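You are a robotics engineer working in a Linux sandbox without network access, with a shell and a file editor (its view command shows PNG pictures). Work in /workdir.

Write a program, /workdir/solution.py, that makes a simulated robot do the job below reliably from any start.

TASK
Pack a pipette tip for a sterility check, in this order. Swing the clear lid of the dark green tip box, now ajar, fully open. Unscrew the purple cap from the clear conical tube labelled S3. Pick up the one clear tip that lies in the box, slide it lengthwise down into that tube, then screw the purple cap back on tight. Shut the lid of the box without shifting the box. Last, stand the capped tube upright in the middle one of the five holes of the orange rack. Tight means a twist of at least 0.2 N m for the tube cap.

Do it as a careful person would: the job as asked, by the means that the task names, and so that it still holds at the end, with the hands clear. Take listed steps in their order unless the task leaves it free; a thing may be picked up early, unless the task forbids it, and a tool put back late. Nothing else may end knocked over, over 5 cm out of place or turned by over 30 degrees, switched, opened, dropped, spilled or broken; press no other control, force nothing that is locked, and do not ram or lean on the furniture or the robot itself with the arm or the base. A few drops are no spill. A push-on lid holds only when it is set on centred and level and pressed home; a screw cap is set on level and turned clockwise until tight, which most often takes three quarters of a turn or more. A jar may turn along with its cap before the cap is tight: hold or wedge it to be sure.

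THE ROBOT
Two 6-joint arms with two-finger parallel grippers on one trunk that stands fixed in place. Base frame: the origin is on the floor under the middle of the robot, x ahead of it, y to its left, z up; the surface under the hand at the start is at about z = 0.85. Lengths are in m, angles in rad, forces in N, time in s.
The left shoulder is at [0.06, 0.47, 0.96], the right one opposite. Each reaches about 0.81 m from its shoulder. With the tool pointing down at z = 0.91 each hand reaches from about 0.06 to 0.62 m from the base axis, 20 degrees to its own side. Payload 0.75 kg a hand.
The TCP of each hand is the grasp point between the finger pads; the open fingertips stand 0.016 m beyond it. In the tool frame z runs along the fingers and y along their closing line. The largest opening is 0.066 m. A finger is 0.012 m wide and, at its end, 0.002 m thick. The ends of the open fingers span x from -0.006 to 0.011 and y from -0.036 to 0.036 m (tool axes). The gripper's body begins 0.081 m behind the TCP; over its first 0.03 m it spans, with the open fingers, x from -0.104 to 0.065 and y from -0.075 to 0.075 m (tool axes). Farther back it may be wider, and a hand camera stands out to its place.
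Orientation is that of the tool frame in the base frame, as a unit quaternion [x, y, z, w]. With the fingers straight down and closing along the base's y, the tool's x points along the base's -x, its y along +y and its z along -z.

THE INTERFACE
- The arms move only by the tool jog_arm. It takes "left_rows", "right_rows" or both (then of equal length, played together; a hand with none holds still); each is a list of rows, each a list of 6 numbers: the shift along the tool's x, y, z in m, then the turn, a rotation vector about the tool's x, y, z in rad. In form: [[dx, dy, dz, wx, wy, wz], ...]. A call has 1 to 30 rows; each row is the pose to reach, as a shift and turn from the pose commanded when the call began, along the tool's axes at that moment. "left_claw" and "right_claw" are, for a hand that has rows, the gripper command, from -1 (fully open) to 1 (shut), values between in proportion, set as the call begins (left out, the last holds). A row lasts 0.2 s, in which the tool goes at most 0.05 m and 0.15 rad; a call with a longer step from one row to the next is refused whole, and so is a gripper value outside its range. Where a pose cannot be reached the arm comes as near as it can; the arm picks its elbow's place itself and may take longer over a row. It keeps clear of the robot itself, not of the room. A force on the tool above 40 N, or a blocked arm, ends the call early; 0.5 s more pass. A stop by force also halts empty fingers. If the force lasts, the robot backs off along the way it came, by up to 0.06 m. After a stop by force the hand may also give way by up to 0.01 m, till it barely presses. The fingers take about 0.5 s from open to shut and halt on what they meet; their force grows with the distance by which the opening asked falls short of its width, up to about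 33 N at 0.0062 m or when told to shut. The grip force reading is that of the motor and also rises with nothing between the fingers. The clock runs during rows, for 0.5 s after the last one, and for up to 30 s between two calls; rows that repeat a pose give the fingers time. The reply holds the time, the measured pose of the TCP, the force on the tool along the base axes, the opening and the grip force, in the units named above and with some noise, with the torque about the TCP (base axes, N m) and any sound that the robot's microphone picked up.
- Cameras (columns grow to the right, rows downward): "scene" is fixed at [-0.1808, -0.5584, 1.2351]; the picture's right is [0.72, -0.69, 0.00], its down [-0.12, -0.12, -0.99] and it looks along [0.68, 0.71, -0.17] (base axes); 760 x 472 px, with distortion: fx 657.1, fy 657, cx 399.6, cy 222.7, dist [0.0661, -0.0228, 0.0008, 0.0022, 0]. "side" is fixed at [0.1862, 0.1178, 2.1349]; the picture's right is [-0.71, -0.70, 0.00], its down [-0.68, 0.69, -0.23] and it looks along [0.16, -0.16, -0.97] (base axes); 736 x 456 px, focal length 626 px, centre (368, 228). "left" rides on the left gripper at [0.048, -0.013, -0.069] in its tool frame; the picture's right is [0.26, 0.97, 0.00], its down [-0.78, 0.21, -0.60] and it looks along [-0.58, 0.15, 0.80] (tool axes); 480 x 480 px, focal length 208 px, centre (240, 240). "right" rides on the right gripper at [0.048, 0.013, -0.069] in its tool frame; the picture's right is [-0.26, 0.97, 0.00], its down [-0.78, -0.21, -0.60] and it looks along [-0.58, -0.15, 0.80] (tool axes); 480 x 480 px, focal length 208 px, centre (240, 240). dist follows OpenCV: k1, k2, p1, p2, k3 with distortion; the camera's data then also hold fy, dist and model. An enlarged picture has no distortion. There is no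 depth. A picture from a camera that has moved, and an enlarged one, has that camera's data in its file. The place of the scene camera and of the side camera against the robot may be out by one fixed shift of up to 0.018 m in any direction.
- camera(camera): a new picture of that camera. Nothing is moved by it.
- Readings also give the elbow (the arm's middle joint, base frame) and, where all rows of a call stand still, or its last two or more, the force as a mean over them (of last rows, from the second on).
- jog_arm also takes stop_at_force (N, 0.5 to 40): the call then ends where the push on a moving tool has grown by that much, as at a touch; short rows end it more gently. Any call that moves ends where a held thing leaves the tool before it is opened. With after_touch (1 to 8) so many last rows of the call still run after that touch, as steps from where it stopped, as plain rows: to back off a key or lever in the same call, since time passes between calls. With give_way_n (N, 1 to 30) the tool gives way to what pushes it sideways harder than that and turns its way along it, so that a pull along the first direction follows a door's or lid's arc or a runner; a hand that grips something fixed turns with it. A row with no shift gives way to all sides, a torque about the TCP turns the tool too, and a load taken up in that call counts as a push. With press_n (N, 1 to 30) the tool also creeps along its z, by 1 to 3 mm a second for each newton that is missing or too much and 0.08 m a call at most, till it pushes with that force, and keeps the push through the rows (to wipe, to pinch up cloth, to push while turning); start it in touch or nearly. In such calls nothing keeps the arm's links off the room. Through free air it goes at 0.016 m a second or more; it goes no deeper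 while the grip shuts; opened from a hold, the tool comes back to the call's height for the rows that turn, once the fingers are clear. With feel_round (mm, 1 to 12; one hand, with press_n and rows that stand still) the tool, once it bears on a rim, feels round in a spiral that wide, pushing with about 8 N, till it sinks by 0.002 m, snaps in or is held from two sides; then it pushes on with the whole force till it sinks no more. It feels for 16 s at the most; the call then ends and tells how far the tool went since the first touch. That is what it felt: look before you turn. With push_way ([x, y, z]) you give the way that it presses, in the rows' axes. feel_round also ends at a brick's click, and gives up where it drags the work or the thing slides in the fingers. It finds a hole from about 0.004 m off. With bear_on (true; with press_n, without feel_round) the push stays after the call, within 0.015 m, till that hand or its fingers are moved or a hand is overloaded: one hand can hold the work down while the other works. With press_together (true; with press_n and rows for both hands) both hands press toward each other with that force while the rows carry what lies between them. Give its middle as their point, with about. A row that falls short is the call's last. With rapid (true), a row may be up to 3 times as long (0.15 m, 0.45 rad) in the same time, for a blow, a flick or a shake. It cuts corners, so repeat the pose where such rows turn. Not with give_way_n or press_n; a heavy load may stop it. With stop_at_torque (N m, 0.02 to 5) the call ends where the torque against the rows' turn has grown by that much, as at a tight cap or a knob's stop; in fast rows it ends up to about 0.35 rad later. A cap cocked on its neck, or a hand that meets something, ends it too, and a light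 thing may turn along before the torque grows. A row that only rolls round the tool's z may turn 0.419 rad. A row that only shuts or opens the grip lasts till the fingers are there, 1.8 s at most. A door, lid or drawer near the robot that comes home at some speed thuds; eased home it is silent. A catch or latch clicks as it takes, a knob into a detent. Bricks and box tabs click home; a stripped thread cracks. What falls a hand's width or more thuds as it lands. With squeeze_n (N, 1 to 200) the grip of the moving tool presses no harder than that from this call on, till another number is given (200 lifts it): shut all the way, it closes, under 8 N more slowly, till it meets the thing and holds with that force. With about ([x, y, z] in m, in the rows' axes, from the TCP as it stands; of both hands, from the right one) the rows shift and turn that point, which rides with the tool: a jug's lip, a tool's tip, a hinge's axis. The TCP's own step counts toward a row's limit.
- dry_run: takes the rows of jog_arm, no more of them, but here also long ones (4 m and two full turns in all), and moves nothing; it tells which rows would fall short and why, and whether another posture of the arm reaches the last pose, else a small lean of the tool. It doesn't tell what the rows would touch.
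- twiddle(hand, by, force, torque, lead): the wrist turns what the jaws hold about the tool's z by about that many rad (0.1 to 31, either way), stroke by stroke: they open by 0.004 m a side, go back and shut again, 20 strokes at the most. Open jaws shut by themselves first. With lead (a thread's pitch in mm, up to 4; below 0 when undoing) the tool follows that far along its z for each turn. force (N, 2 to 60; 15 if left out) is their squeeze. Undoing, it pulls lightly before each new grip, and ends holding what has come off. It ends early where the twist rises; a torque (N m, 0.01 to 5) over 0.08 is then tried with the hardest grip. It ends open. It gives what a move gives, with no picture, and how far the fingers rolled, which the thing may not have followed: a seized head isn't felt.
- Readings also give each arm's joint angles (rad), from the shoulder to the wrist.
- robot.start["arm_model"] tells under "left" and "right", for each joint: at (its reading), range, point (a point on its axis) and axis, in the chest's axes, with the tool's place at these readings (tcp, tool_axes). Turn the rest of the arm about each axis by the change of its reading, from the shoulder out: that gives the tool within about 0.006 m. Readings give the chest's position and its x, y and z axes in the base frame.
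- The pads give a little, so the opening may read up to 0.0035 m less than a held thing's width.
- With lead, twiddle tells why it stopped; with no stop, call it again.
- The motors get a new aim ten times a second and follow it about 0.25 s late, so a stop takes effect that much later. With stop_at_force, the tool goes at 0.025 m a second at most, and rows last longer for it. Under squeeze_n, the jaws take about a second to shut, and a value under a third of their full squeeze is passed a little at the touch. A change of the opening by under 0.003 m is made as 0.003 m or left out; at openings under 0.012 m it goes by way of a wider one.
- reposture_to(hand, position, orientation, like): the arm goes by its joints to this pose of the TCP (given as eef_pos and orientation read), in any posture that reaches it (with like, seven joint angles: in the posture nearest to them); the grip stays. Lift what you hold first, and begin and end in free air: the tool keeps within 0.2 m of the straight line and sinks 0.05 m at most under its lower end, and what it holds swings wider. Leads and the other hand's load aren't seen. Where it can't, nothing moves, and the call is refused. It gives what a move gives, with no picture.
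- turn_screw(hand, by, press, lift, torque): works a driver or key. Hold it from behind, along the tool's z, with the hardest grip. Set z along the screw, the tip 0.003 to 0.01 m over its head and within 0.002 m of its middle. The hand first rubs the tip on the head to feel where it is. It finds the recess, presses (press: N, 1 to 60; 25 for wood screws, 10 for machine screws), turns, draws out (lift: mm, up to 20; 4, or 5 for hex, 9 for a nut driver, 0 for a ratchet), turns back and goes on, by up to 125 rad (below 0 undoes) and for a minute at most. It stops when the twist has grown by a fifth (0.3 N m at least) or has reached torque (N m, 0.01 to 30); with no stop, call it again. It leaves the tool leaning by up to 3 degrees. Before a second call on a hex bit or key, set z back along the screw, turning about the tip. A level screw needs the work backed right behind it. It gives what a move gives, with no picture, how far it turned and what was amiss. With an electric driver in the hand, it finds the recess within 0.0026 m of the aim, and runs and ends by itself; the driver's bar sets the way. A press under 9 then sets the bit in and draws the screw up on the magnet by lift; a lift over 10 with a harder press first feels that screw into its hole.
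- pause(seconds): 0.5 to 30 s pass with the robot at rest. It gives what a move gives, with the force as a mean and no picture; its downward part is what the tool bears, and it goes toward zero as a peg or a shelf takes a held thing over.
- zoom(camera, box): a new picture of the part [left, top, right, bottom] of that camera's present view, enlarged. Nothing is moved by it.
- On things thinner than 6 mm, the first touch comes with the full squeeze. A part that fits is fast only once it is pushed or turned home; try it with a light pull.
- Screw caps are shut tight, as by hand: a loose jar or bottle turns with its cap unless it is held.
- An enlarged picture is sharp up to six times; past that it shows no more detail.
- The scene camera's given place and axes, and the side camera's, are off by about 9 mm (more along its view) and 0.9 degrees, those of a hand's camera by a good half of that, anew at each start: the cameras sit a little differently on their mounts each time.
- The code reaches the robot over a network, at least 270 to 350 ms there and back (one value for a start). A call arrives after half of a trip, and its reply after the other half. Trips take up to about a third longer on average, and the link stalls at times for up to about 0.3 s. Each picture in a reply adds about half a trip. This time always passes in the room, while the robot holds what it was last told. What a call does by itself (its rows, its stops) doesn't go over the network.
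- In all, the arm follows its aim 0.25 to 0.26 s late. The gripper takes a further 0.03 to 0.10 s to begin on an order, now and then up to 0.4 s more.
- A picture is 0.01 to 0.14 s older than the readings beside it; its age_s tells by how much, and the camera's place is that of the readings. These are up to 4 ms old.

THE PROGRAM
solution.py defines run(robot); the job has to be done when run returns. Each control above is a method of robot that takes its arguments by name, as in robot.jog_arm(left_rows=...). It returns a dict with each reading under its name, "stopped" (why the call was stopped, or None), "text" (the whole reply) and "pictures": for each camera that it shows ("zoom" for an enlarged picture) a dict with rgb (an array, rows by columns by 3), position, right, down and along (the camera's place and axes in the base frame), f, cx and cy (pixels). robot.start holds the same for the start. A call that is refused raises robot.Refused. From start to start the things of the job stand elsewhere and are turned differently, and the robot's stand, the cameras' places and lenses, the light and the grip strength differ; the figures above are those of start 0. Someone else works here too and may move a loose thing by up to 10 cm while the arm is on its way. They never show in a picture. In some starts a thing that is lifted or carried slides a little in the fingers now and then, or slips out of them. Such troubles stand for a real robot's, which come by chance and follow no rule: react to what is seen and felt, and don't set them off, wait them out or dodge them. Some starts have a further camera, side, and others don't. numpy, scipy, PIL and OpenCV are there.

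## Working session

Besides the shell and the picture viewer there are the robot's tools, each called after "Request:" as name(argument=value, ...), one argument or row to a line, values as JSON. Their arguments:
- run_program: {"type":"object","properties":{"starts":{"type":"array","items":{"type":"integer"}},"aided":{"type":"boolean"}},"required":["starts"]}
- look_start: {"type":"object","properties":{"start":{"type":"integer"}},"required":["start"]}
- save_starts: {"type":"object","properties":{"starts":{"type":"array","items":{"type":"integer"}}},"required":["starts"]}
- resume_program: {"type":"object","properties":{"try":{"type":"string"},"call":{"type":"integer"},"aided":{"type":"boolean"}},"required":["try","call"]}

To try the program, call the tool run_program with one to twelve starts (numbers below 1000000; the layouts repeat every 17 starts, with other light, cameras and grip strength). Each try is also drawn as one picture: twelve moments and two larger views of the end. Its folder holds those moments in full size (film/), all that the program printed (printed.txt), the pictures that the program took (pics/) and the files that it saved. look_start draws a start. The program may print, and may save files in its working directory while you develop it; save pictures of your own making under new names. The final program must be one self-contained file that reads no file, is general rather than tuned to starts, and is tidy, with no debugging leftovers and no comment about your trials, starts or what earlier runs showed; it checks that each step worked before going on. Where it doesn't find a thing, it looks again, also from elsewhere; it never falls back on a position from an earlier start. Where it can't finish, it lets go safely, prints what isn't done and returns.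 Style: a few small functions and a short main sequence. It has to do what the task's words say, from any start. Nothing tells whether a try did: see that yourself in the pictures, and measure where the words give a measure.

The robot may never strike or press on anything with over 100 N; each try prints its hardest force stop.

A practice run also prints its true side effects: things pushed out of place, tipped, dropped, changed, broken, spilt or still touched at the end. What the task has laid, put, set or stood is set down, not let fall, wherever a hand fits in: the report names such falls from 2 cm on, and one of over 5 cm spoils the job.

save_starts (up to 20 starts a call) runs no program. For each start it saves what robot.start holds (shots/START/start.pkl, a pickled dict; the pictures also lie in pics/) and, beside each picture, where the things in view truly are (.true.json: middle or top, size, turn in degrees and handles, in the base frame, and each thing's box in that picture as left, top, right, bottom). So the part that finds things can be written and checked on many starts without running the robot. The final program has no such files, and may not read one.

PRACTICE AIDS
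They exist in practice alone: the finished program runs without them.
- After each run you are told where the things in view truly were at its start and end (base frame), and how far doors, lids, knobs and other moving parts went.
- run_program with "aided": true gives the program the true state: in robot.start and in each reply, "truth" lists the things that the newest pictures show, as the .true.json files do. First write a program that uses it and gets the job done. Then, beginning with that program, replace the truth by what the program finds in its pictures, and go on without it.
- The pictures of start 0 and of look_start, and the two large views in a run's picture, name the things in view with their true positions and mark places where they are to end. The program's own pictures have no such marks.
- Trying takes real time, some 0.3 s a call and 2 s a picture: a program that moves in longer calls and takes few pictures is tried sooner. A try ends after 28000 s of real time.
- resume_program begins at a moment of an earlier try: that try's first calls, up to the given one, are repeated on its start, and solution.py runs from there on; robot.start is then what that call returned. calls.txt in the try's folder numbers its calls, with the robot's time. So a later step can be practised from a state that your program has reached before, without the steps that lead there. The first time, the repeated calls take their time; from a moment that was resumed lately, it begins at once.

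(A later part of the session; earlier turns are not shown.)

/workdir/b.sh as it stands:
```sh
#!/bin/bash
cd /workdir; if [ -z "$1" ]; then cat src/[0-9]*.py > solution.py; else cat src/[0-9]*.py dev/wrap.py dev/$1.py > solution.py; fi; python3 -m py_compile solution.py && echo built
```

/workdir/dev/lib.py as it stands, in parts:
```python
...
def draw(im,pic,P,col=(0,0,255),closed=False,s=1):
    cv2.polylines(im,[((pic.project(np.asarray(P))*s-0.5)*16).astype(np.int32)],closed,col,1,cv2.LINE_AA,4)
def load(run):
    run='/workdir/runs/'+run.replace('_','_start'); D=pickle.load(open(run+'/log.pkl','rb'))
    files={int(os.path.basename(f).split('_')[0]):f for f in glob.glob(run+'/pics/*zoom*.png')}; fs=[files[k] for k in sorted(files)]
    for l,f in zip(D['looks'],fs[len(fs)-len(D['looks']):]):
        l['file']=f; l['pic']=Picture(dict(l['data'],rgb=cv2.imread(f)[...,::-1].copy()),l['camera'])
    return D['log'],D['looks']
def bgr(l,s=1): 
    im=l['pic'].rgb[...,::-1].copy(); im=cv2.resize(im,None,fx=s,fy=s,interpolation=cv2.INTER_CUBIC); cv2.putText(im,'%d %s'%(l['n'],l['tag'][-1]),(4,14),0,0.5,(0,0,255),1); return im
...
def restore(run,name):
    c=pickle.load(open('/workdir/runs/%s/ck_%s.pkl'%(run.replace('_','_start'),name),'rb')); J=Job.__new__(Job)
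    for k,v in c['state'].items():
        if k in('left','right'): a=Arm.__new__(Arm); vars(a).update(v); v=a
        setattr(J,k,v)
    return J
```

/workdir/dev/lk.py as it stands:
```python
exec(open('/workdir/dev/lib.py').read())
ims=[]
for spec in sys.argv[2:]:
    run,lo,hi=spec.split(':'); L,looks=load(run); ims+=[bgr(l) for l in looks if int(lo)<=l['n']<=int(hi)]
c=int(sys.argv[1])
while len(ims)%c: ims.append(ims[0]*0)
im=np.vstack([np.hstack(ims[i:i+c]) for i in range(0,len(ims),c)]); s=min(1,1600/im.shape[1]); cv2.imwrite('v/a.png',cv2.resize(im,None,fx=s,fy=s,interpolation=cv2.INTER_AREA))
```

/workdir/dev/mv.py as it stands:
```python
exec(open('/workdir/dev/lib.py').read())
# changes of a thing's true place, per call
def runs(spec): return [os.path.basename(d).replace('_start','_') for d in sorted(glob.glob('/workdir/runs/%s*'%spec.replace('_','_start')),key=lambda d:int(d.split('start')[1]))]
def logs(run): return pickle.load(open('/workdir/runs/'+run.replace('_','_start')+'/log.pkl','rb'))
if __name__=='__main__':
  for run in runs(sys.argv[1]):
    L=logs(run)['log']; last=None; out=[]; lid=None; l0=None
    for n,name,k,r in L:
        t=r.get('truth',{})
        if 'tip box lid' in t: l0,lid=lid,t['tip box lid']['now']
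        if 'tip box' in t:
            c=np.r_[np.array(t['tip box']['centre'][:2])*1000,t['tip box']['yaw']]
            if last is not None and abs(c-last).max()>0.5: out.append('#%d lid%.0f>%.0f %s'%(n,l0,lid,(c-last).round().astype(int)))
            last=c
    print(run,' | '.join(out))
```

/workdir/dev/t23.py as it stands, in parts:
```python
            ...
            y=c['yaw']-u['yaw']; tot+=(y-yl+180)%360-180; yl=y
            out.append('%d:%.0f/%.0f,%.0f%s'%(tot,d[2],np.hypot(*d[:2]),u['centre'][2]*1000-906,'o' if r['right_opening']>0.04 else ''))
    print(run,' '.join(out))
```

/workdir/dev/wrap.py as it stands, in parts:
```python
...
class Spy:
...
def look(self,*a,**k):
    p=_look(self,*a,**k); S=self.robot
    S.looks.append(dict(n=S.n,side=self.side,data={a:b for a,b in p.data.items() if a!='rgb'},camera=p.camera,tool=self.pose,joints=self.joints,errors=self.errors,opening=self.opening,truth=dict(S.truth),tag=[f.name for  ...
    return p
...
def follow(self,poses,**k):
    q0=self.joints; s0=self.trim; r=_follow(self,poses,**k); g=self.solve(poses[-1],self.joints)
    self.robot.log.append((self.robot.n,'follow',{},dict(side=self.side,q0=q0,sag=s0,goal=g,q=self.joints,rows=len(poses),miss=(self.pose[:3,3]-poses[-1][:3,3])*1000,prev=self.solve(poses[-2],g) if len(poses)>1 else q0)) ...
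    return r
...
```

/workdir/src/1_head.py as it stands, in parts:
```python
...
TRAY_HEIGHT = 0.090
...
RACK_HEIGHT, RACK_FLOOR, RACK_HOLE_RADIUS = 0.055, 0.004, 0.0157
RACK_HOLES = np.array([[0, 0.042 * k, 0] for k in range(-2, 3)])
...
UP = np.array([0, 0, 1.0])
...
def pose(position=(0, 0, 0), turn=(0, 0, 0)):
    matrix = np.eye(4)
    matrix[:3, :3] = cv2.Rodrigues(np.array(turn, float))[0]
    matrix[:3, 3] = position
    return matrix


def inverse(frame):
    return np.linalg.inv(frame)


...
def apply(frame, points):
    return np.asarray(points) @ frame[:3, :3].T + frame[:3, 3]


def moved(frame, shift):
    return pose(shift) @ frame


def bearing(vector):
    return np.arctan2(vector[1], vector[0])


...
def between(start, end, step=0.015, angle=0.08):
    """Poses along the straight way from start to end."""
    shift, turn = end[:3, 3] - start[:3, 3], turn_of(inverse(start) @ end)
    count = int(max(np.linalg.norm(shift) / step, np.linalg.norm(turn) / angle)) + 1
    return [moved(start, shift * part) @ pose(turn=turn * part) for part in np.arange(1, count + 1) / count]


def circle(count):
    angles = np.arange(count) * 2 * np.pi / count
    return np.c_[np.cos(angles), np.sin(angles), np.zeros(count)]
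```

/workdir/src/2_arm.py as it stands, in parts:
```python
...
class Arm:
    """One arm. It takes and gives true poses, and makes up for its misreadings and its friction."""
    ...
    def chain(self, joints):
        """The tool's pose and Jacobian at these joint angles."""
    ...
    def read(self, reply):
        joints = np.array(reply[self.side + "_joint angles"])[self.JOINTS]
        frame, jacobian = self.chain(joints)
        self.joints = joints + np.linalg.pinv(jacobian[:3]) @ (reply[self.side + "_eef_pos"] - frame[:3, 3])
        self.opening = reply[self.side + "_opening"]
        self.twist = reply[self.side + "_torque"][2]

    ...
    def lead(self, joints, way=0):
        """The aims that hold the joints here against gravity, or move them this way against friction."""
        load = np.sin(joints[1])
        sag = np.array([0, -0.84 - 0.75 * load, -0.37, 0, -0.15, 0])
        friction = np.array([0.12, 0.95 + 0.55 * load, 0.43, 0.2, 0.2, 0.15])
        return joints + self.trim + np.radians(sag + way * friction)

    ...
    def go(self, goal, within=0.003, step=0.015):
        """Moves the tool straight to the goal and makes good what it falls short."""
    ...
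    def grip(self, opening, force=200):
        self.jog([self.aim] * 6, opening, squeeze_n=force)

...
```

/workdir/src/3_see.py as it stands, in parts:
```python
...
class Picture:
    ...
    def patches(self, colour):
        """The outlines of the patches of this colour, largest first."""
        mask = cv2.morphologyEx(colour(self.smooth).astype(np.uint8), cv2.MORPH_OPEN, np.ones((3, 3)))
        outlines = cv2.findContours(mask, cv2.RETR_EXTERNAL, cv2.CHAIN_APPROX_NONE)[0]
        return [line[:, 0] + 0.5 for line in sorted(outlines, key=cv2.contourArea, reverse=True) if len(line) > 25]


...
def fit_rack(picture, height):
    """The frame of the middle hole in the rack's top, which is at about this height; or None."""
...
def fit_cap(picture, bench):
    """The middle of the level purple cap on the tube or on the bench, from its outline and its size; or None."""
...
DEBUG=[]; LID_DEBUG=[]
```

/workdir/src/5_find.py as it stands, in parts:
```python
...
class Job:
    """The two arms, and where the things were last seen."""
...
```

View /workdir/v/a.png

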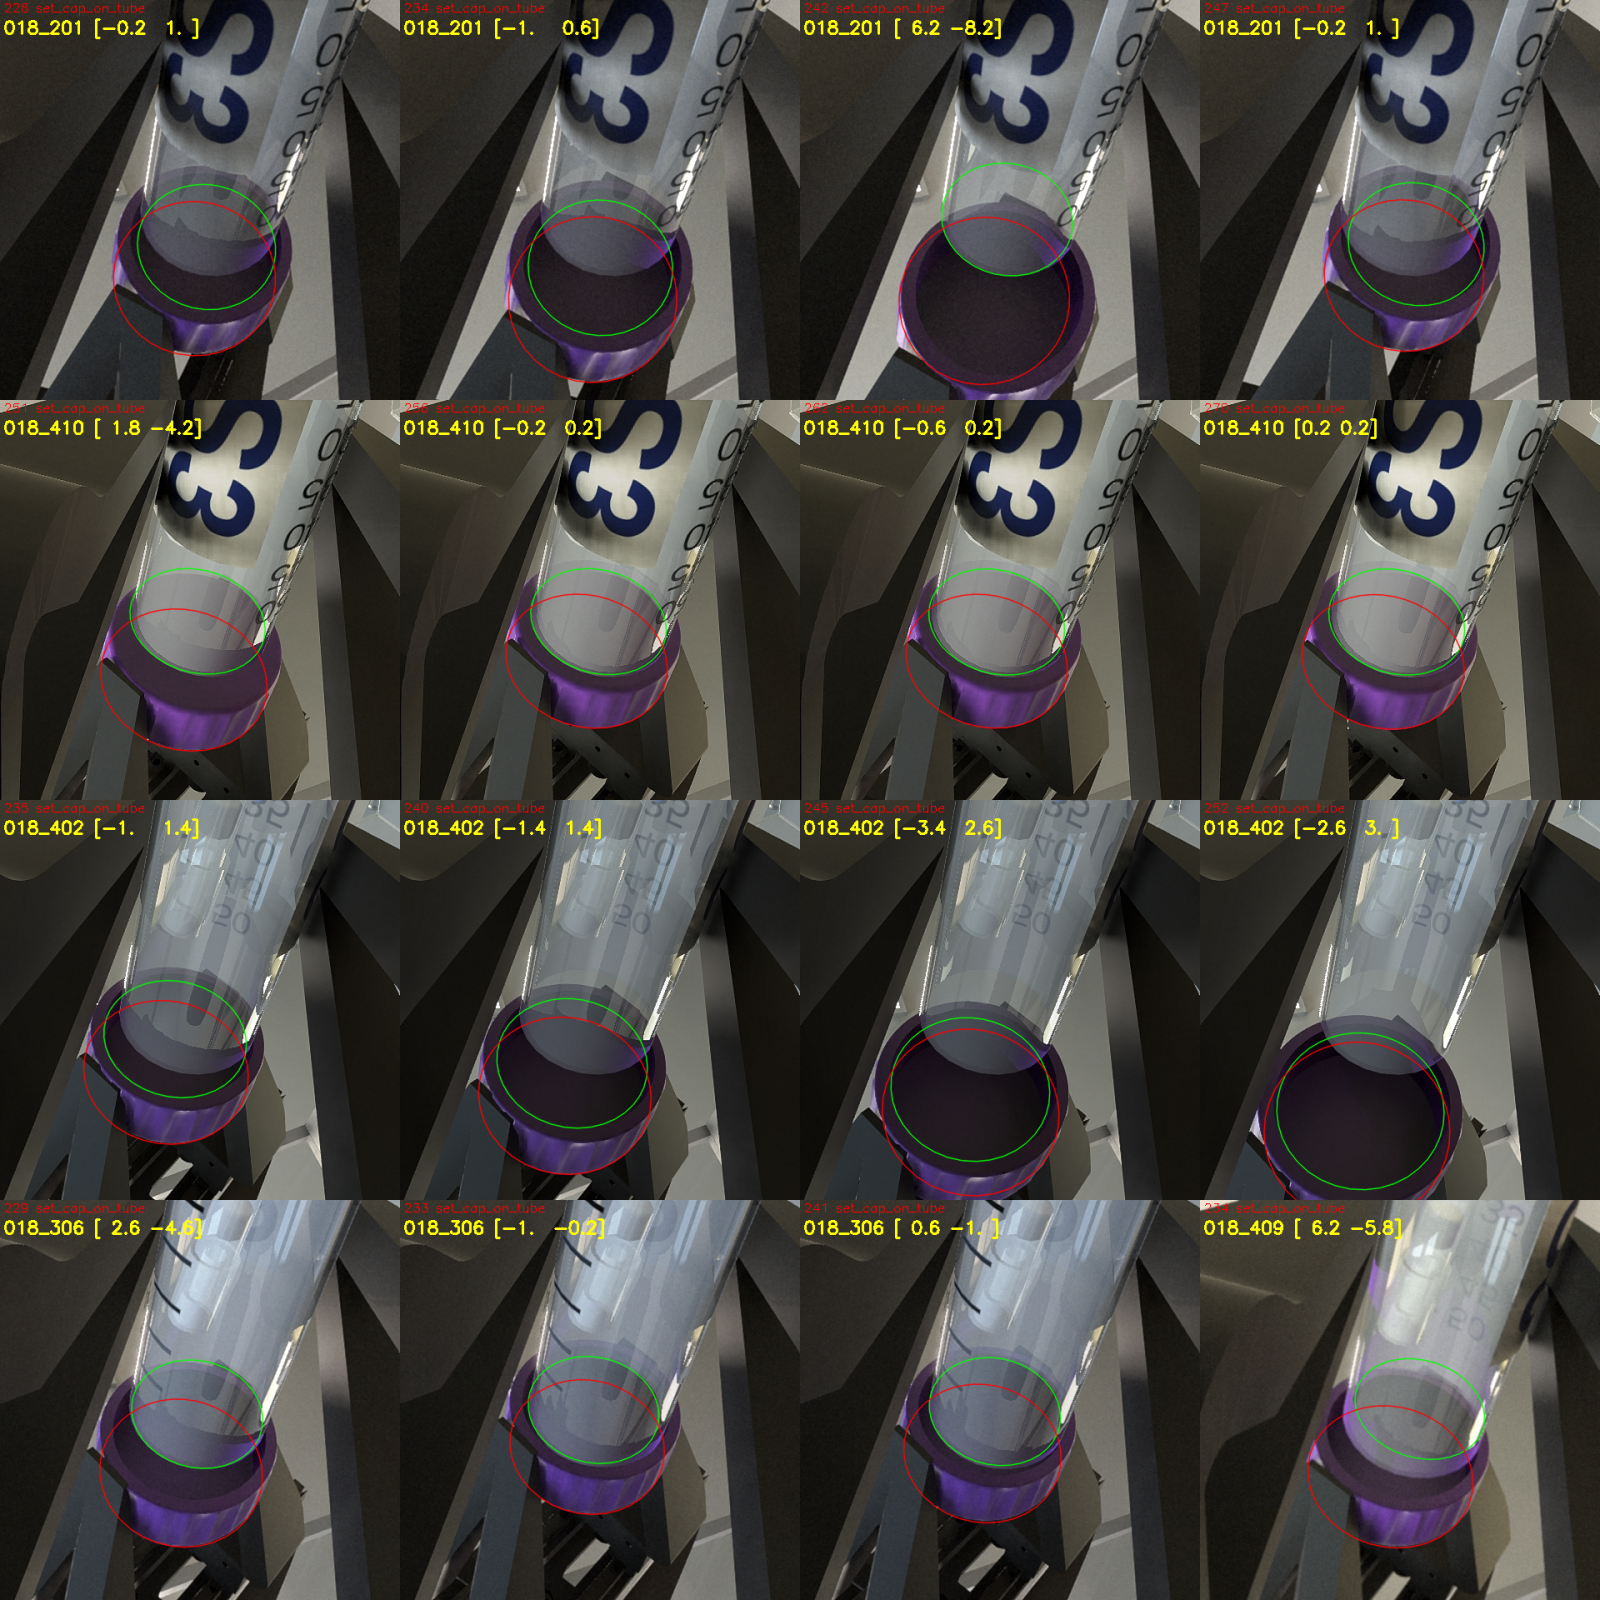

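```bash
cd /workdir; python3 dev/tr.py 018_410 164 198 | cut -c1-170; python3 dev/tr.py 018_405 195 215 | cut -c1-170;  python3 - <<'E'
exec(open('/workdir/dev/lib.py').read())
for r,a,b in (('018_410',160,230),('018_405',180,252)):
    L,looks=load(r); print([(l['n'],l['tag'][-1]) for l in looks if a<l['n']<b])
E
```

```text
164 jog_ar r t=294 rows=6 p=[ 0.2892 -0.0399  0.9958] op=0.0501 F=[ 0  1 -2] Tz=-0.02 q6=0.02
     miss [ 0.2  0.9 -1.3]
165 jog_ar r t=296 rows=6 p=[ 0.2888 -0.0412  0.9744] op=0.0501 F=[5 7 2] Tz=-0.05 q6=0.02
     miss [-0.2 -0.5 -0.7]
166 jog_ar r t=298 rows=6 p=[ 0.289  -0.0412  0.9748] op=0.0339 F=[-3 -7  0] Tz=-0.01 q6=0.02
167 jog_ar r t=300 rows=6 p=[ 0.289  -0.0412  0.9748] op=0.0339 F=[3 6 1] Tz=0.00 q6=0.02
168 jog_ar r t=303 rows=10 p=[ 0.289  -0.0406  0.9959] op=0.0342 F=[ 5 11  5] Tz=-0.02 q6=0.02
     miss [0.  0.6 1.1]
169 jog_ar r t=305 rows=6 p=[ 0.2895 -0.041   0.9957] op=0.0339 F=[5 9 3] Tz=0.02 q6=0.02
170 jog_ar r t=309 rows=17 p=[ 0.2849 -0.1799  1.0019] op=0.0339 F=[ 1  1 -1] Tz=0.03 q6=0.92
     miss [ 0.2 -0.4 -1.1]
171 jog_ar r t=312 rows=11 p=[ 0.2852 -0.1805  0.8822] op=0.0339 F=[-2 -2 -3] Tz=-0.02 q6=0.93
     miss [-0.1 -0.7 -0.6]
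172 jog_ar r t=315 rows=7 p=[ 0.285  -0.1787  0.8678] op=0.0339 F=[ 3  3 -2] Tz=-0.03 q6=0.93
     miss [-0.4  1.2  0. ]
173 jog_ar r t=317 rows=6 p=[ 0.2851 -0.1787  0.8679] op=0.0519 F=[ 3  3 -2] Tz=-0.02 q6=0.93
174 jog_ar r t=319 rows=8 p=[ 0.285  -0.1788  0.9326] op=0.0519 F=[-3 -2 -3] Tz=0.02 q6=0.93
     miss [ 0.2 -0.3  1.5]
175 jog_ar r t=322 rows=6 p=[ 0.2854 -0.1789  0.9328] op=0.0657 F=[-1  0 -1] Tz=0.02 q6=0.93
176 zoom
177 zoom
178 zoom
179 repost r t=325 rows=0 p=[ 0.2758 -0.1909  1.0683] op=0.0657 F=[ 2  3 -6] Tz=-0.01 q6=0.93
180 repost r t=327 rows=0 p=[ 0.3555 -0.1176  1.1678] op=0.0657 F=[-12 -12 -13] Tz=-0.01 q6=0.03
181 jog_ar r t=328 rows=1 p=[ 0.3556 -0.1174  1.1689] op=0.0657 F=[ 7  9 10] Tz=-0.06 q6=0.02
182 zoom
183 repost r t=330 rows=0 p=[ 0.2461 -0.0792  1.1678] op=0.0657 F=[ 8 16 12] Tz=0.03 q6=0.02
184 jog_ar r t=331 rows=1 p=[ 0.2456 -0.0789  1.1674] op=0.0657 F=[5 9 8] Tz=0.02 q6=0.02
185 zoom
186 zoom
187 repost r t=333 rows=0 p=[ 0.4165 -0.2459  1.1679] op=0.0657 F=[14  9 11] Tz=0.00 q6=0.02
188 jog_ar r t=334 rows=1 p=[ 0.4167 -0.247   1.1673] op=0.0657 F=[-1 -1 -3] Tz=0.02 q6=0.02
189 zoom
190 repost r t=336 rows=0 p=[ 0.2359 -0.2189  1.1994] op=0.0657 F=[ 8  8 10] Tz=-0.06 q6=0.02
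191 jog_ar r t=338 rows=1 p=[ 0.2352 -0.2188  1.1992] op=0.0657 F=[3 3 4] Tz=-0.02 q6=0.02
192 zoom
193 zoom
194 repost r t=340 rows=0 p=[ 0.2565 -0.3947  1.1611] op=0.0657 F=[9 4 8] Tz=0.01 q6=0.06
195 jog_ar r t=341 rows=1 p=[ 0.2561 -0.3959  1.1611] op=0.0657 F=[ 0 -1 -2] Tz=0.05 q6=0.07
196 pause r t=343 rows=0 p=[ 0.2561 -0.3959  1.1612] op=0.0657 F=[ 0 -2 -2] Tz=0.06 q6=0.07
197 repost r t=344 rows=0 p=[ 0.2562 -0.3959  1.1613] op=0.0657 F=[1 1 3] Tz=-0.04 q6=0.07
198 jog_ar r t=345 rows=1 p=[ 0.2562 -0.3959  1.1613] op=0.0657 F=[1 2 2] Tz=-0.09 q6=0.07
195 jog_ar r t=356 rows=6 p=[ 0.477  -0.0652  1.0357] op=0.0180 F=[1 3 0] Tz=0.02 q6=-0.80
196 jog_ar r t=358 rows=8 p=[ 0.4871 -0.0487  0.9725] op=0.0180 F=[13 15  4] Tz=-0.04 q6=-0.79
     miss [-0.   0.4 -3.3]
197 jog_ar r t=360 rows=4 p=[ 0.4866 -0.0492  0.973 ] op=0.0180 F=[7 8 0] Tz=0.00 q6=-0.79
     miss [-0.5 -0.1 -2.7]
198 jog_ar r t=362 rows=4 p=[ 0.4875 -0.0495  0.9759] op=0.0180 F=[ 2  2 -1] Tz=0.00 q6=-0.79
     miss [ 0.4 -0.4  0.1]
199 jog_ar r t=364 rows=7 p=[ 0.4885 -0.0463  0.9616] op=0.0180 F=[-12 -13  -7] Tz=-0.02 q6=-0.79
     miss [-1.7 -0.6  0.2]
200 jog_ar r t=366 rows=4 p=[ 0.4913 -0.0446  0.9626] op=0.0180 F=[15 15  5] Tz=0.02 q6=-0.79
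     miss [1.2 1.1 1. ]
201 jog_ar r t=367 rows=4 p=[ 0.4909 -0.0448  0.9625] op=0.0180 F=[14 14  5] Tz=0.01 q6=-0.79
     miss [0.8 0.9 0.9]
202 jog_ar r t=369 rows=4 p=[ 0.4897 -0.0462  0.9605] op=0.0180 F=[-12 -13  -7] Tz=0.05 q6=-0.79
     miss [-0.5 -0.5 -1. ]
203 jog_ar r t=370 rows=4 p=[ 0.4917 -0.0444  0.9658] op=0.0180 F=[5 6 2] Tz=0.00 q6=-0.79
     miss [1.5 1.3 4.2]
204 jog_ar r t=373 rows=6 p=[ 0.4914 -0.0444  0.9674] op=0.0000 F=[4 4 2] Tz=-0.03 q6=-0.79
205 jog_ar r t=376 rows=6 p=[ 0.4905 -0.0452  0.9672] op=0.0180 F=[-10 -10  -3] Tz=-0.04 q6=-0.79
206 jog_ar r t=378 rows=8 p=[ 0.4786 -0.058   1.0242] op=0.0180 F=[-2 -3 -5] Tz=0.02 q6=-0.79
     miss [-0.5 -0.1 -3.2]
207 jog_ar r t=381 rows=6 p=[ 0.4783 -0.0577  1.0246] op=0.0657 F=[ 1  2 -1] Tz=-0.03 q6=-0.80
208 repost r t=382 rows=0 p=[ 0.474  -0.0619  1.0657] op=0.0657 F=[ 4  2 -5] Tz=0.03 q6=-0.80
209 repost r t=384 rows=0 p=[ 0.2762 -0.4093  1.1606] op=0.0657 F=[11  4  9] Tz=0.09 q6=0.07
210 jog_ar r t=385 rows=1 p=[ 0.2755 -0.4107  1.1599] op=0.0657 F=[4 2 6] Tz=0.00 q6=0.07
211 repost r t=386 rows=0 p=[ 0.2755 -0.4108  1.1599] op=0.0657 F=[-1 -1 -2] Tz=0.01 q6=0.07
212 jog_ar r t=387 rows=1 p=[ 0.2755 -0.4107  1.1599] op=0.0657 F=[1 0 0] Tz=-0.03 q6=0.07
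213 zoom
214 repost r t=390 rows=0 p=[ 0.5279 -0.1475  1.0997] op=0.0657 F=[-20 -11 -10] Tz=0.07 q6=-0.85
215 jog_ar r t=391 rows=1 p=[ 0.5282 -0.147   1.1019] op=0.0657 F=[-5 -2 -4] Tz=-0.04 q6=-0.85
[(162, 'sight_cap'), (176, 'sight_cap'), (177, 'search'), (178, 'spot'), (182, 'search'), (185, 'search'), (186, 'spot'), (189, 'search'), (192, 'search'), (193, 'spot'), (199, 'look_into_tube'), (202, 'look_at_lid'), (206, 'find_tip'), (221, 'pack_tip'), (222, 'pack_tip'), (224, 'pack_tip'), (225, 'pack_tip')]
[(182, 'sight_cap'), (187, 'look_into_tube'), (190, 'look_at_lid'), (194, 'find_tip'), (213, 'look_into_tube'), (216, 'look_at_lid'), (220, 'find_tip'), (236, 'pack_tip'), (237, 'pack_tip'), (239, 'pack_tip'), (240, 'pack_tip'), (248, 'pack_tip')]
```

```bash
cd /workdir; python3 dev/lk.py 5 018_410:160:206; sed -n '170,186p' runs/018_start410/calls.txt | cut -c1-220; ls runs/018_start410/ runs/018_start410/film
```

```text
170 309.2 s jog_arm
171 312.3 s jog_arm
172 314.6 s jog_arm
173 316.8 s jog_arm
174 319.3 s jog_arm
175 321.5 s jog_arm
176 321.9 s zoom
177 322.4 s zoom
178 322.9 s zoom
179 324.6 s reposture_to
180 326.6 s reposture_to
181 327.7 s jog_arm
182 328.0 s zoom
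183 329.6 s reposture_to
184 330.6 s jog_arm
185 331.0 s zoom
186 331.5 s zoom
runs/018_start410/:
calls.txt
ck_hold_tube.pkl
ck_open_lid.pkl
ck_pack_tip.pkl
ck_survey.pkl
ck_unscrew_cap.pkl
film
film.png
log.pkl
pics
printed.txt
solution.py

runs/018_start410/film:
00_0s.png
01_39s.png
02_76s.png
03_134s.png
04_191s.png
05_264s.png
06_366s.png
07_504s.png
08_659s.png
09_814s.png
10_953s.png
11_1099s.png
```

View /workdir/v/a.png

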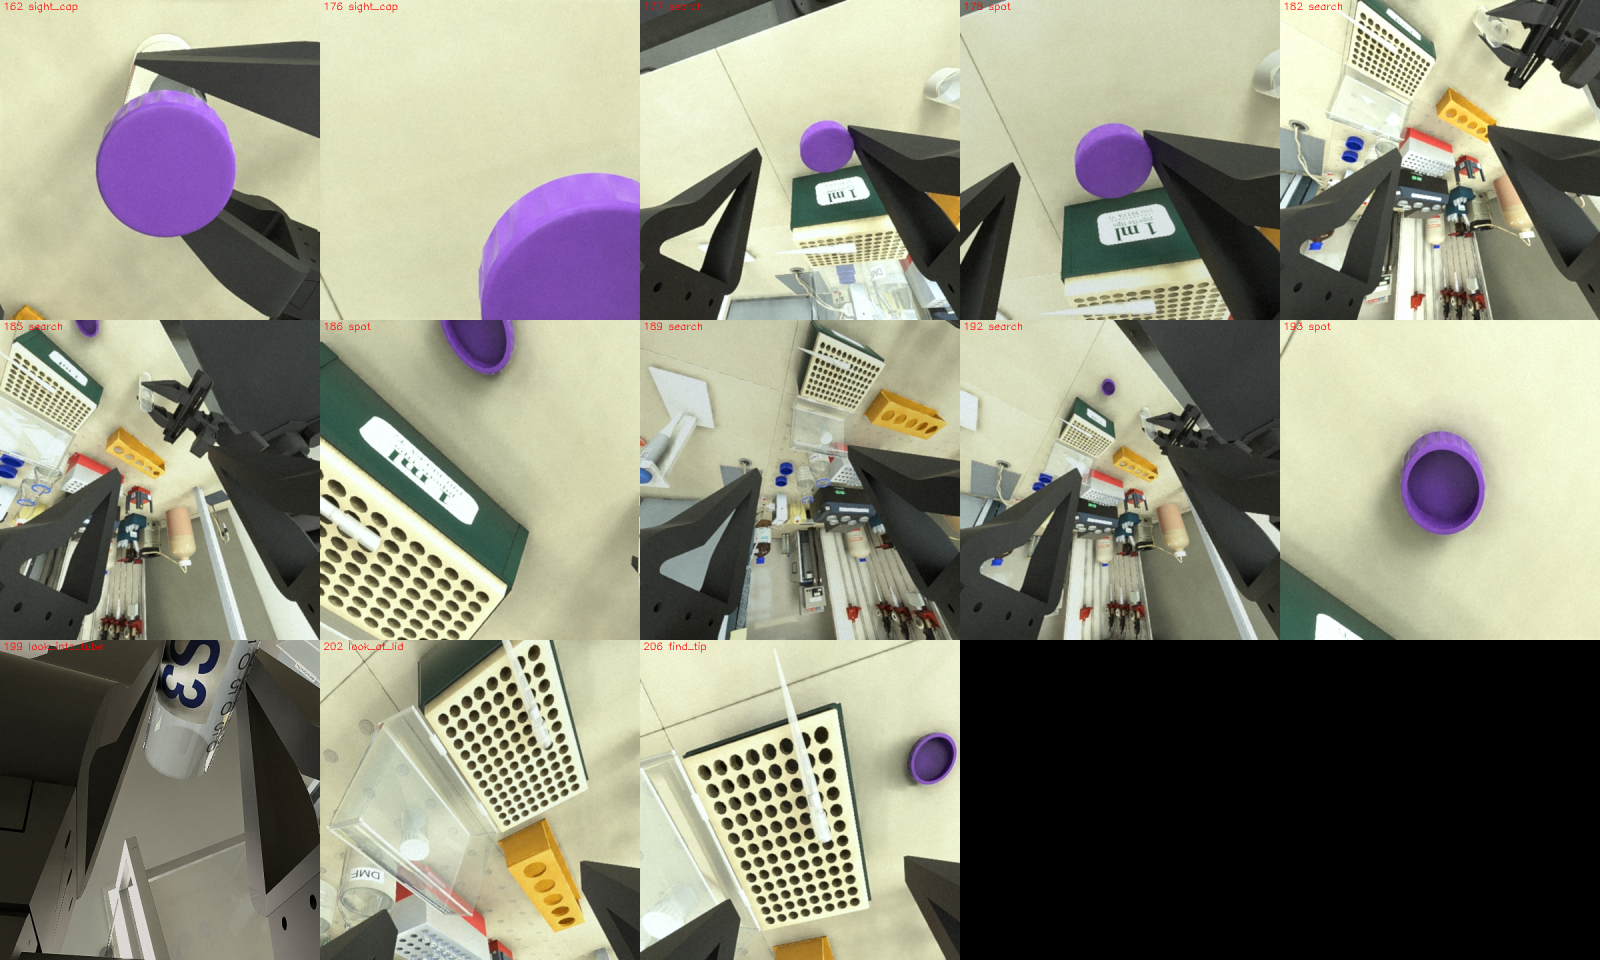

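```bash
cd /workdir; python3 - <<'E'
exec(open('/workdir/dev/lib.py').read())
L,looks=load('018_410')
ims=[]
for l in looks:
    if l['n'] in (177,178):
        p=l['pic']; o=p.patches(purple)[0]
        for bench in (0.85,0.87,0.89,0.91,0.93):
            DEBUG.clear(); c=fit_cap(p,bench)
            if c is not None: print(l['n'],c,apply(inverse(l['tool']),c),DEBUG,l['opening']); break
        ims.append(bgr(l,1.6))
cv2.imwrite('v/a.png',np.hstack(ims))
for n,name,k,r in L:
    if 165<=n<=175 and name=='jog_arm': print(n,r['right_opening'],r['right_gripper_force'],{a:b for a,b in k.items() if 'rows' not in a})
L,looks=load('018_409')
for n,name,k,r in L:
    if 164<=n<=179 and name=='jog_arm': print(n,r['right_opening'],r['right_gripper_force'],{a:b for a,b in k.items() if 'rows' not in a})
E
```

```text
177 [ 0.2915 -0.1636  0.9238] [-0.0013  0.0166  0.0089] [np.float64(0.8509078385636129)] 0.0657
165 0.0501 0.0 {}
166 0.0339 28.4 {'squeeze_n': 200, 'right_claw': 1.0}
167 0.0339 9.5 {'squeeze_n': 8, 'right_claw': 1.0}
168 0.0342 9.3 {}
169 0.0339 28.7 {'squeeze_n': 200, 'right_claw': 1.0}
170 0.0339 28.2 {}
171 0.0339 28.2 {}
172 0.0339 28.0 {}
173 0.0519 0.1 {'squeeze_n': 200, 'right_claw': -0.5727272727272728}
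174 0.0519 0.1 {}
175 0.0657 0.2 {'squeeze_n': 200, 'right_claw': -1.0}
164 0.0501 0.1 {'squeeze_n': 200, 'right_claw': -0.5151515151515151}
165 0.0501 0.1 {}
166 0.0501 0.0 {}
167 0.0501 0.0 {}
168 0.0339 33.4 {'squeeze_n': 200, 'right_claw': 1.0}
169 0.0345 8.8 {'squeeze_n': 8, 'right_claw': 1.0}
170 0.0345 9.0 {}
171 0.0339 31.2 {'squeeze_n': 200, 'right_claw': 1.0}
172 0.0339 31.5 {}
173 0.0339 31.2 {}
174 0.0339 31.5 {}
175 0.0519 0.1 {'squeeze_n': 200, 'right_claw': -0.5727272727272728}
176 0.0519 0.1 {}
177 0.0657 0.0 {'squeeze_n': 200, 'right_claw': -1.0}
```

View /workdir/v/a.png

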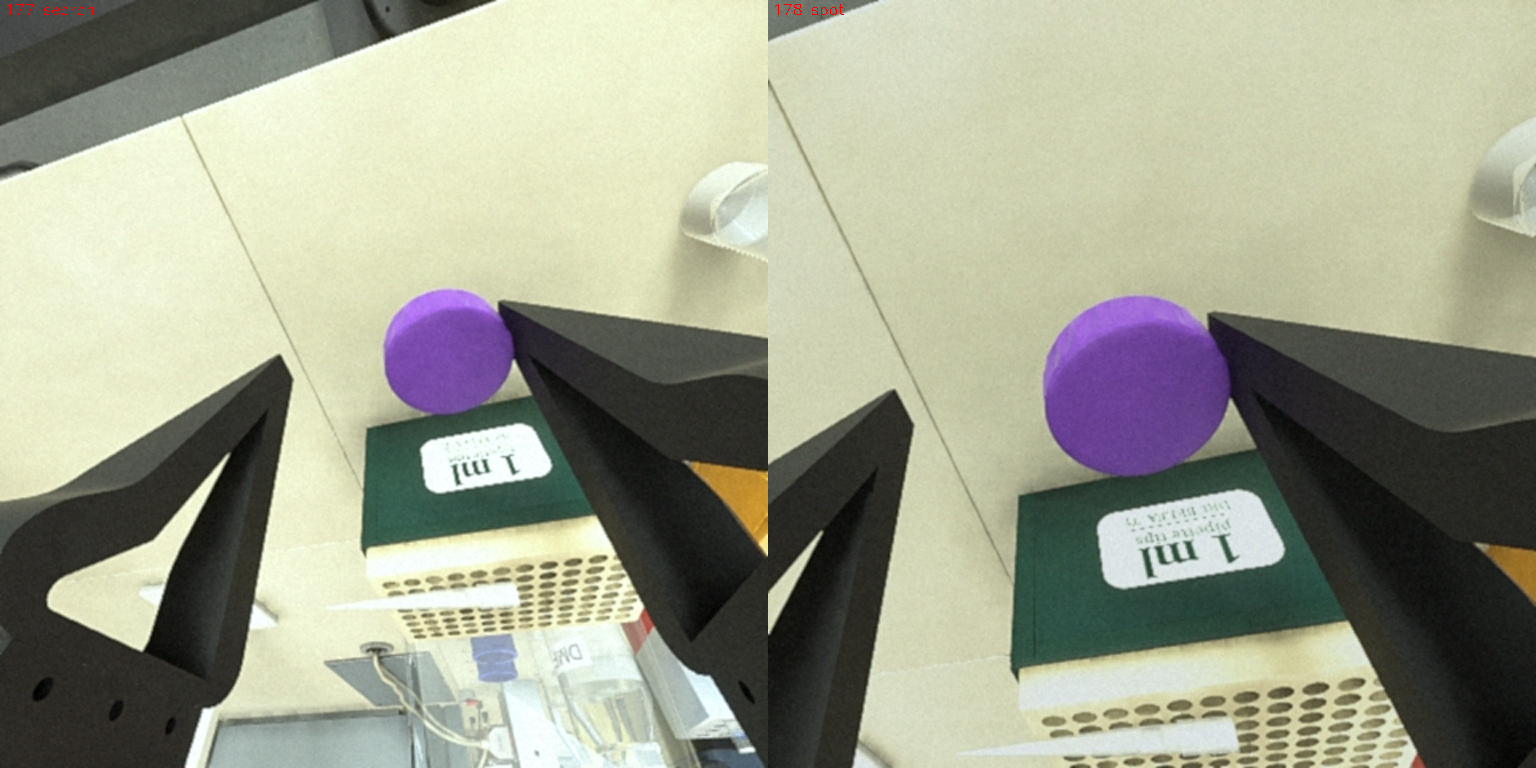

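```bash
cd /workdir; python3 - <<'E'
exec(open('/workdir/dev/lib.py').read())
L,looks=load('018_406')
ims=[]
for l in [l for l in looks if l['n']>326][:8]:
    im=bgr(l); p=l['pic']
    if l['tag'][-1] in('spot','put_tube_in_rack'):
        DEBUG.clear(); r=fit_rack(p,l['job']['box'][2,3]-TRAY_HEIGHT+RACK_HEIGHT); print(l['n'],l['tag'][-1],None if r is None else (r[:3,3],np.degrees(bearing(r[:,0]))),np.round(DEBUG,2))
        if r is not None:
            for h in RACK_HOLES: draw(im,p,apply(r,circle(30)*RACK_HOLE_RADIUS+h),closed=True)
    ims.append(cv2.resize(im,(400,400)))
cv2.imwrite('v/a.png',np.vstack([np.hstack(ims[i:i+4]) for i in range(0,len(ims),4)]))
E
```

```text
330 spot (array([0.4458, 0.0708, 0.9039]), np.float64(1.2361388359676235)) [[0.03 0.72 0.12]]
345 put_tube_in_rack (array([0.4464, 0.0289, 0.9038]), np.float64(1.316658617074049)) [[0.02 0.59 0.15]]
363 spot (array([0.4458, 0.0706, 0.9041]), np.float64(1.1940934880135723)) [[0.03 0.69 0.11]]
376 put_tube_in_rack (array([0.4467, 0.0287, 0.904 ]), np.float64(1.351853533595306)) [[0.02 0.58 0.2 ]]
```

View /workdir/v/a.png

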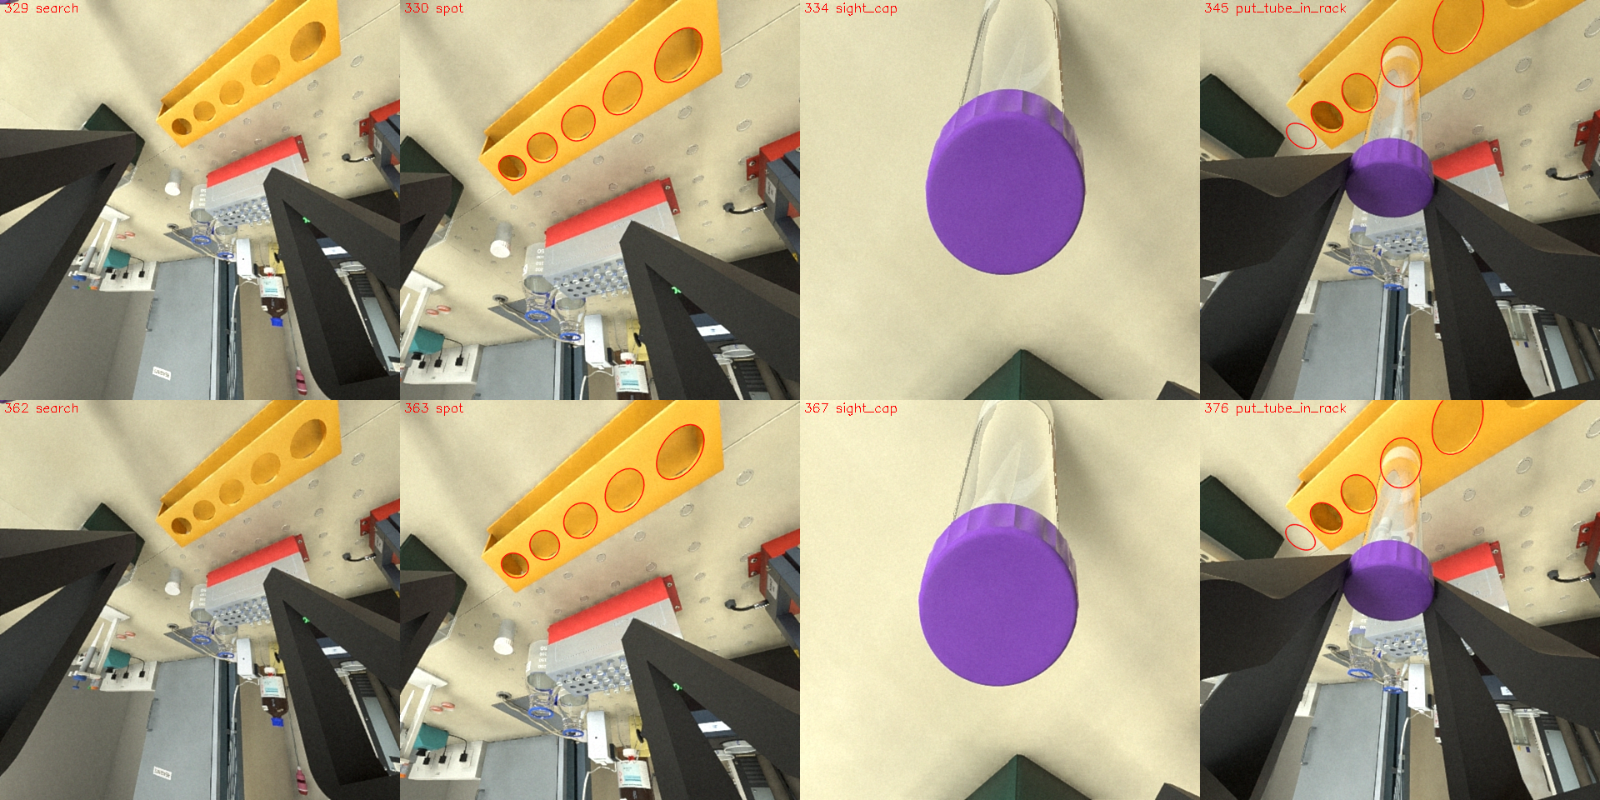

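```bash
cd /workdir; cat > dev/t27.py <<'E'
exec(open('/workdir/dev/mv.py').read().split("if __name__")[0])
# residual per joint (deg) after follow, by direction of the last move and by size
for run in runs(sys.argv[1]):
    L=logs(run)['log']
    for side in('left','right'):
        F=[r for n,name,k,r in L if name=='follow' and r['side']==side and r['goal'] is not None and np.linalg.norm(r['miss'])<8]
        out=''
        for j in(0,1,2,4):
            d=np.degrees([r['goal'][j]-r['q0'][j] for r in F]); e=np.degrees([r['q'][j]-r['goal'][j]-r['sag'][j] for r in F]); last=np.degrees([r['goal'][j]-r['prev'][j] for r in F]); one=np.array([r['rows']==1 for r in F])
            def m(sel): return '%5.2f'%np.median(e[sel]) if sel.sum() else '  .  '
            out+=' | q%d long %s %s short %s %s'%(j,m((last>.1)&~one),m((last<-.1)&~one),m(one&(d>.1)),m(one&(d<-.1)))
        print(run,side[0],sum(one),out)
E
python3 dev/t27.py 018
```

```text
018_201 l 10  | q0 long -0.09  0.21 short -0.14 -0.10 | q1 long  0.34  0.08 short  0.30 -0.06 | q2 long  0.10  0.05 short -0.10  0.24 | q4 long -0.02  0.05 short  0.02  0.15
018_201 r 159  | q0 long -0.04 -0.02 short -0.00  0.07 | q1 long  0.02  0.22 short  0.11  0.25 | q2 long -0.13  0.10 short  0.04  0.08 | q4 long -0.26 -0.07 short -0.11 -0.19
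018_285 l 9  | q0 long -0.07 -0.02 short  0.05  0.07 | q1 long  0.24  0.16 short  0.09  0.32 | q2 long  0.03  0.10 short -0.16  0.05 | q4 long -0.12 -0.11 short -0.16 -0.15
018_285 r 21  | q0 long -0.03  0.00 short  0.02  0.02 | q1 long  0.09  0.12 short  0.05  0.19 | q2 long  0.05  0.04 short  0.05  0.01 | q4 long -0.15 -0.14 short -0.06 -0.22
018_306 l 14  | q0 long  0.04  0.02 short  0.08  0.04 | q1 long  0.12  0.18 short  0.39  0.10 | q2 long  0.02  0.13 short -0.13 -0.07 | q4 long -0.15 -0.06 short  0.06 -0.11
018_306 r 24  | q0 long -0.02  0.04 short -0.11  0.00 | q1 long  0.14  0.11 short  0.15  0.13 | q2 long -0.11  0.08 short  0.09  0.22 | q4 long -0.18 -0.11 short -0.29 -0.22
018_401 l 18  | q0 long -0.07 -0.02 short  0.02  0.03 | q1 long  0.28  0.24 short -0.11  0.23 | q2 long  0.34  0.16 short -0.05  0.14 | q4 long -0.16 -0.27 short -0.24  0.07
018_401 r 27  | q0 long  0.07  0.03 short -0.04  0.07 | q1 long  0.13  0.22 short  0.21  0.44 | q2 long -0.05 -0.03 short -0.16 -0.07 | q4 long -0.09 -0.22 short -0.29  0.03
018_402 l 6  | q0 long -0.08 -0.03 short   .     .   | q1 long  0.13  0.27 short   .    0.22 | q2 long  0.09 -0.06 short  0.16  0.14 | q4 long  0.06 -0.08 short -0.21   .  
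018_402 r 80  | q0 long -0.02  0.03 short -0.01  0.05 | q1 long  0.10  0.11 short  0.10  0.19 | q2 long  0.00  0.03 short -0.02  0.00 | q4 long -0.17 -0.14 short -0.12 -0.23
018_403 l 11  | q0 long  0.06  0.08 short  0.05  0.14 | q1 long  0.14  0.29 short  0.07  0.03 | q2 long -0.14  0.10 short -0.10  0.04 | q4 long -0.08 -0.04 short  0.09  0.11
018_403 r 27  | q0 long -0.02  0.09 short  0.02  0.02 | q1 long  0.02  0.19 short  0.05  0.06 | q2 long  0.05  0.04 short  0.18  0.08 | q4 long -0.26 -0.12 short -0.21 -0.21
018_404 l 12  | q0 long -0.03 -0.05 short  0.11  0.03 | q1 long  0.33  0.16 short  0.31  0.07 | q2 long  0.01 -0.06 short -0.11 -0.06 | q4 long -0.12 -0.16 short -0.07 -0.08
018_404 r 36  | q0 long -0.13 -0.03 short  0.05  0.02 | q1 long  0.05  0.20 short  0.13  0.26 | q2 long  0.02  0.07 short  0.12  0.36 | q4 long -0.31 -0.18 short -0.30 -0.16
018_405 l 6  | q0 long -0.05 -0.09 short -0.09 -0.04 | q1 long  0.28  0.22 short  0.30  0.14 | q2 long -0.06  0.17 short -0.12  0.21 | q4 long  0.02  0.24 short  0.17 -0.04
018_405 r 162  | q0 long  0.03  0.02 short  0.01  0.05 | q1 long  0.18  0.35 short  0.20  0.27 | q2 long -0.17 -0.01 short  0.12  0.04 | q4 long -0.13 -0.03 short -0.10 -0.22
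018_406 l 9  | q0 long -0.10  0.08 short   .     .   | q1 long  0.15  0.29 short   .    0.36 | q2 long -0.08  0.07 short  0.03  0.05 | q4 long -0.09 -0.00 short -0.02 -0.04
018_406 r 34  | q0 long -0.01 -0.09 short  0.04  0.07 | q1 long  0.23  0.02 short  0.25 -0.04 | q2 long -0.01  0.04 short  0.08  0.08 | q4 long -0.14 -0.15 short -0.20 -0.18
018_407 l 6  | q0 long  0.20  0.02 short -0.13  0.08 | q1 long  0.38  0.14 short   .    0.20 | q2 long -0.10 -0.09 short -0.23 -0.10 | q4 long -0.06 -0.04 short  0.28 -0.07
018_407 r 27  | q0 long -0.04  0.12 short  0.03  0.02 | q1 long  0.16  0.02 short  0.16  0.16 | q2 long -0.06 -0.03 short -0.10  0.10 | q4 long -0.09 -0.09 short -0.35 -0.07
018_409 l 13  | q0 long   .    0.01 short  0.02   .   | q1 long  0.28  0.18 short  0.32  0.17 | q2 long  0.01  0.11 short -0.01 -0.07 | q4 long -0.08 -0.15 short  0.05 -0.03
018_409 r 26  | q0 long -0.08  0.07 short -0.03  0.10 | q1 long  0.26 -0.04 short  0.24  0.08 | q2 long -0.08 -0.06 short  0.01 -0.08 | q4 long -0.07 -0.09 short -0.09 -0.10
018_410 l 6  | q0 long -0.14   .   short -0.09 -0.12 | q1 long  0.19  0.23 short  0.09  0.15 | q2 long  0.20 -0.00 short -0.08  0.04 | q4 long -0.01 -0.09 short -0.19  0.08
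018_410 r 144  | q0 long -0.03 -0.11 short -0.03 -0.02 | q1 long  0.13  0.16 short  0.18  0.29 | q2 long -0.36 -0.15 short  0.07 -0.15 | q4 long -0.09  0.14 short -0.04 -0.16
```

```bash
cd /workdir; cat > dev/t28.py <<'E'
exec(open('/workdir/dev/mv.py').read().split("if __name__")[0])
S=[]
for run in runs('017')+runs('018'):
    L=logs(run)['log']; J=restore(run,'survey')
    for side in('left','right'):
        seq=[]; arm=getattr(J,side)
        for n,name,k,r in L:
            if name=='reposture_to' and k['hand']==side and seq: S.append(seq); seq=[]
            if name=='follow' and r['side']==side and r['goal'] is not None and len(seq)<12:
                way=np.clip((r['goal']-r['q0'])/radians(.1),-1,1) if r['rows']==1 else np.clip((r['goal']-r['prev'])*min(r['rows'],4)/radians(.1),-1,1)
                seq.append((way,r['q']-r['goal']-r['sag'],arm.chain(r['q'])[1][:3],r['rows'],np.linalg.norm(r['miss'])))
def score(a,b,k=0):
    E=[];E1=[]
    for seq in S:
        t=np.zeros(6)+np.radians([0,-.17,-.03,0,.12,0])*k; f=np.zeros(6)
        for way,res,Jc,rows,miss in seq:
            e=res+t+f*way
            if miss<6: (E1 if rows==1 else E).append(np.linalg.norm(Jc@e)*1000)
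            t=np.clip(t-a*e,-radians(.7),radians(.7)); f=np.clip(f-b*e*way,-radians(.5),radians(.5))
    return np.percentile(E,[50,90]).round(2),np.percentile(E1,[50,90]).round(2)
for k in(0,1):
  for a,b in[(0,0),(.6,0),(.3,0),(.3,.3),(.4,.2),(.2,.2),(.4,.4),(.15,.15),(.3,.15)]: print(k,a,b,*score(a,b,k))
E
python3 dev/t28.py
```

```text
0 0 0 [2.13 3.87] [2.39 4.  ]
0 0.6 0 [1.51 3.42] [1.71 3.61]
0 0.3 0 [1.54 3.39] [1.75 3.37]
0 0.3 0.3 [1.56 3.42] [1.75 3.53]
0 0.4 0.2 [1.49 3.34] [1.7  3.38]
0 0.2 0.2 [1.57 3.35] [1.75 3.46]
0 0.4 0.4 [1.6  3.57] [1.84 3.81]
0 0.15 0.15 [1.61 3.4 ] [1.86 3.49]
0 0.3 0.15 [1.53 3.32] [1.72 3.33]
1 0 0 [1.43 3.29] [1.53 3.09]
1 0.6 0 [1.37 3.04] [1.57 3.44]
1 0.3 0 [1.34 2.83] [1.47 3.04]
1 0.3 0.3 [1.35 2.85] [1.54 3.13]
1 0.4 0.2 [1.34 2.8 ] [1.46 3.08]
1 0.2 0.2 [1.33 2.83] [1.46 2.98]
1 0.4 0.4 [1.4  3.01] [1.63 3.42]
1 0.15 0.15 [1.32 2.83] [1.46 2.91]
1 0.3 0.15 [1.32 2.76] [1.43 2.96]
```

```bash
cd /workdir; cat > dev/x7.py <<'E'
def run(robot):
    global JOB
    S=Spy(robot); c=pickle.load(open('/workdir/runs/018_start410/ck_hold_tube.pkl','rb')); JOB=Job.__new__(Job); JOB.robot=S
    for k,v in c['state'].items():
        if k in('left','right'): a=Arm.__new__(Arm); vars(a).update(v); a.robot=S; v=a
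        setattr(JOB,k,v)
    JOB.left.other,JOB.right.other=JOB.right,JOB.left; arm=JOB.right; arm.read(robot.start); arm.aim=arm.lead(arm.joints); down=arm.pose
    def where(tag):
        c=fit_cap(arm.look(apply(arm.pose,(0,0,0.011)),0.06),JOB.bench); print(tag,None if c is None else (apply(inverse(arm.pose),c)*1000).round(1),arm.opening)
    arm.grip(0.052); where('open')
    arm.grip(0.052); arm.grip(0.052); where('later')
    arm.grip(0,8); arm.grip(0.052); where('light regrip')
    arm.grip(0); arm.grip(0.052); where('hard regrip')
    arm.grip(0,3); arm.follow(between(arm.pose,moved(arm.pose,-UP*0.004),0.002)); arm.grip(0.052); where('press')
    arm.follow(between(arm.pose,arm.pose@pose(turn=UP*0.6))); where('roll')
    arm.go(moved(down,UP*0.005)); where('up')
E
./b.sh x7
```

```text
built
```

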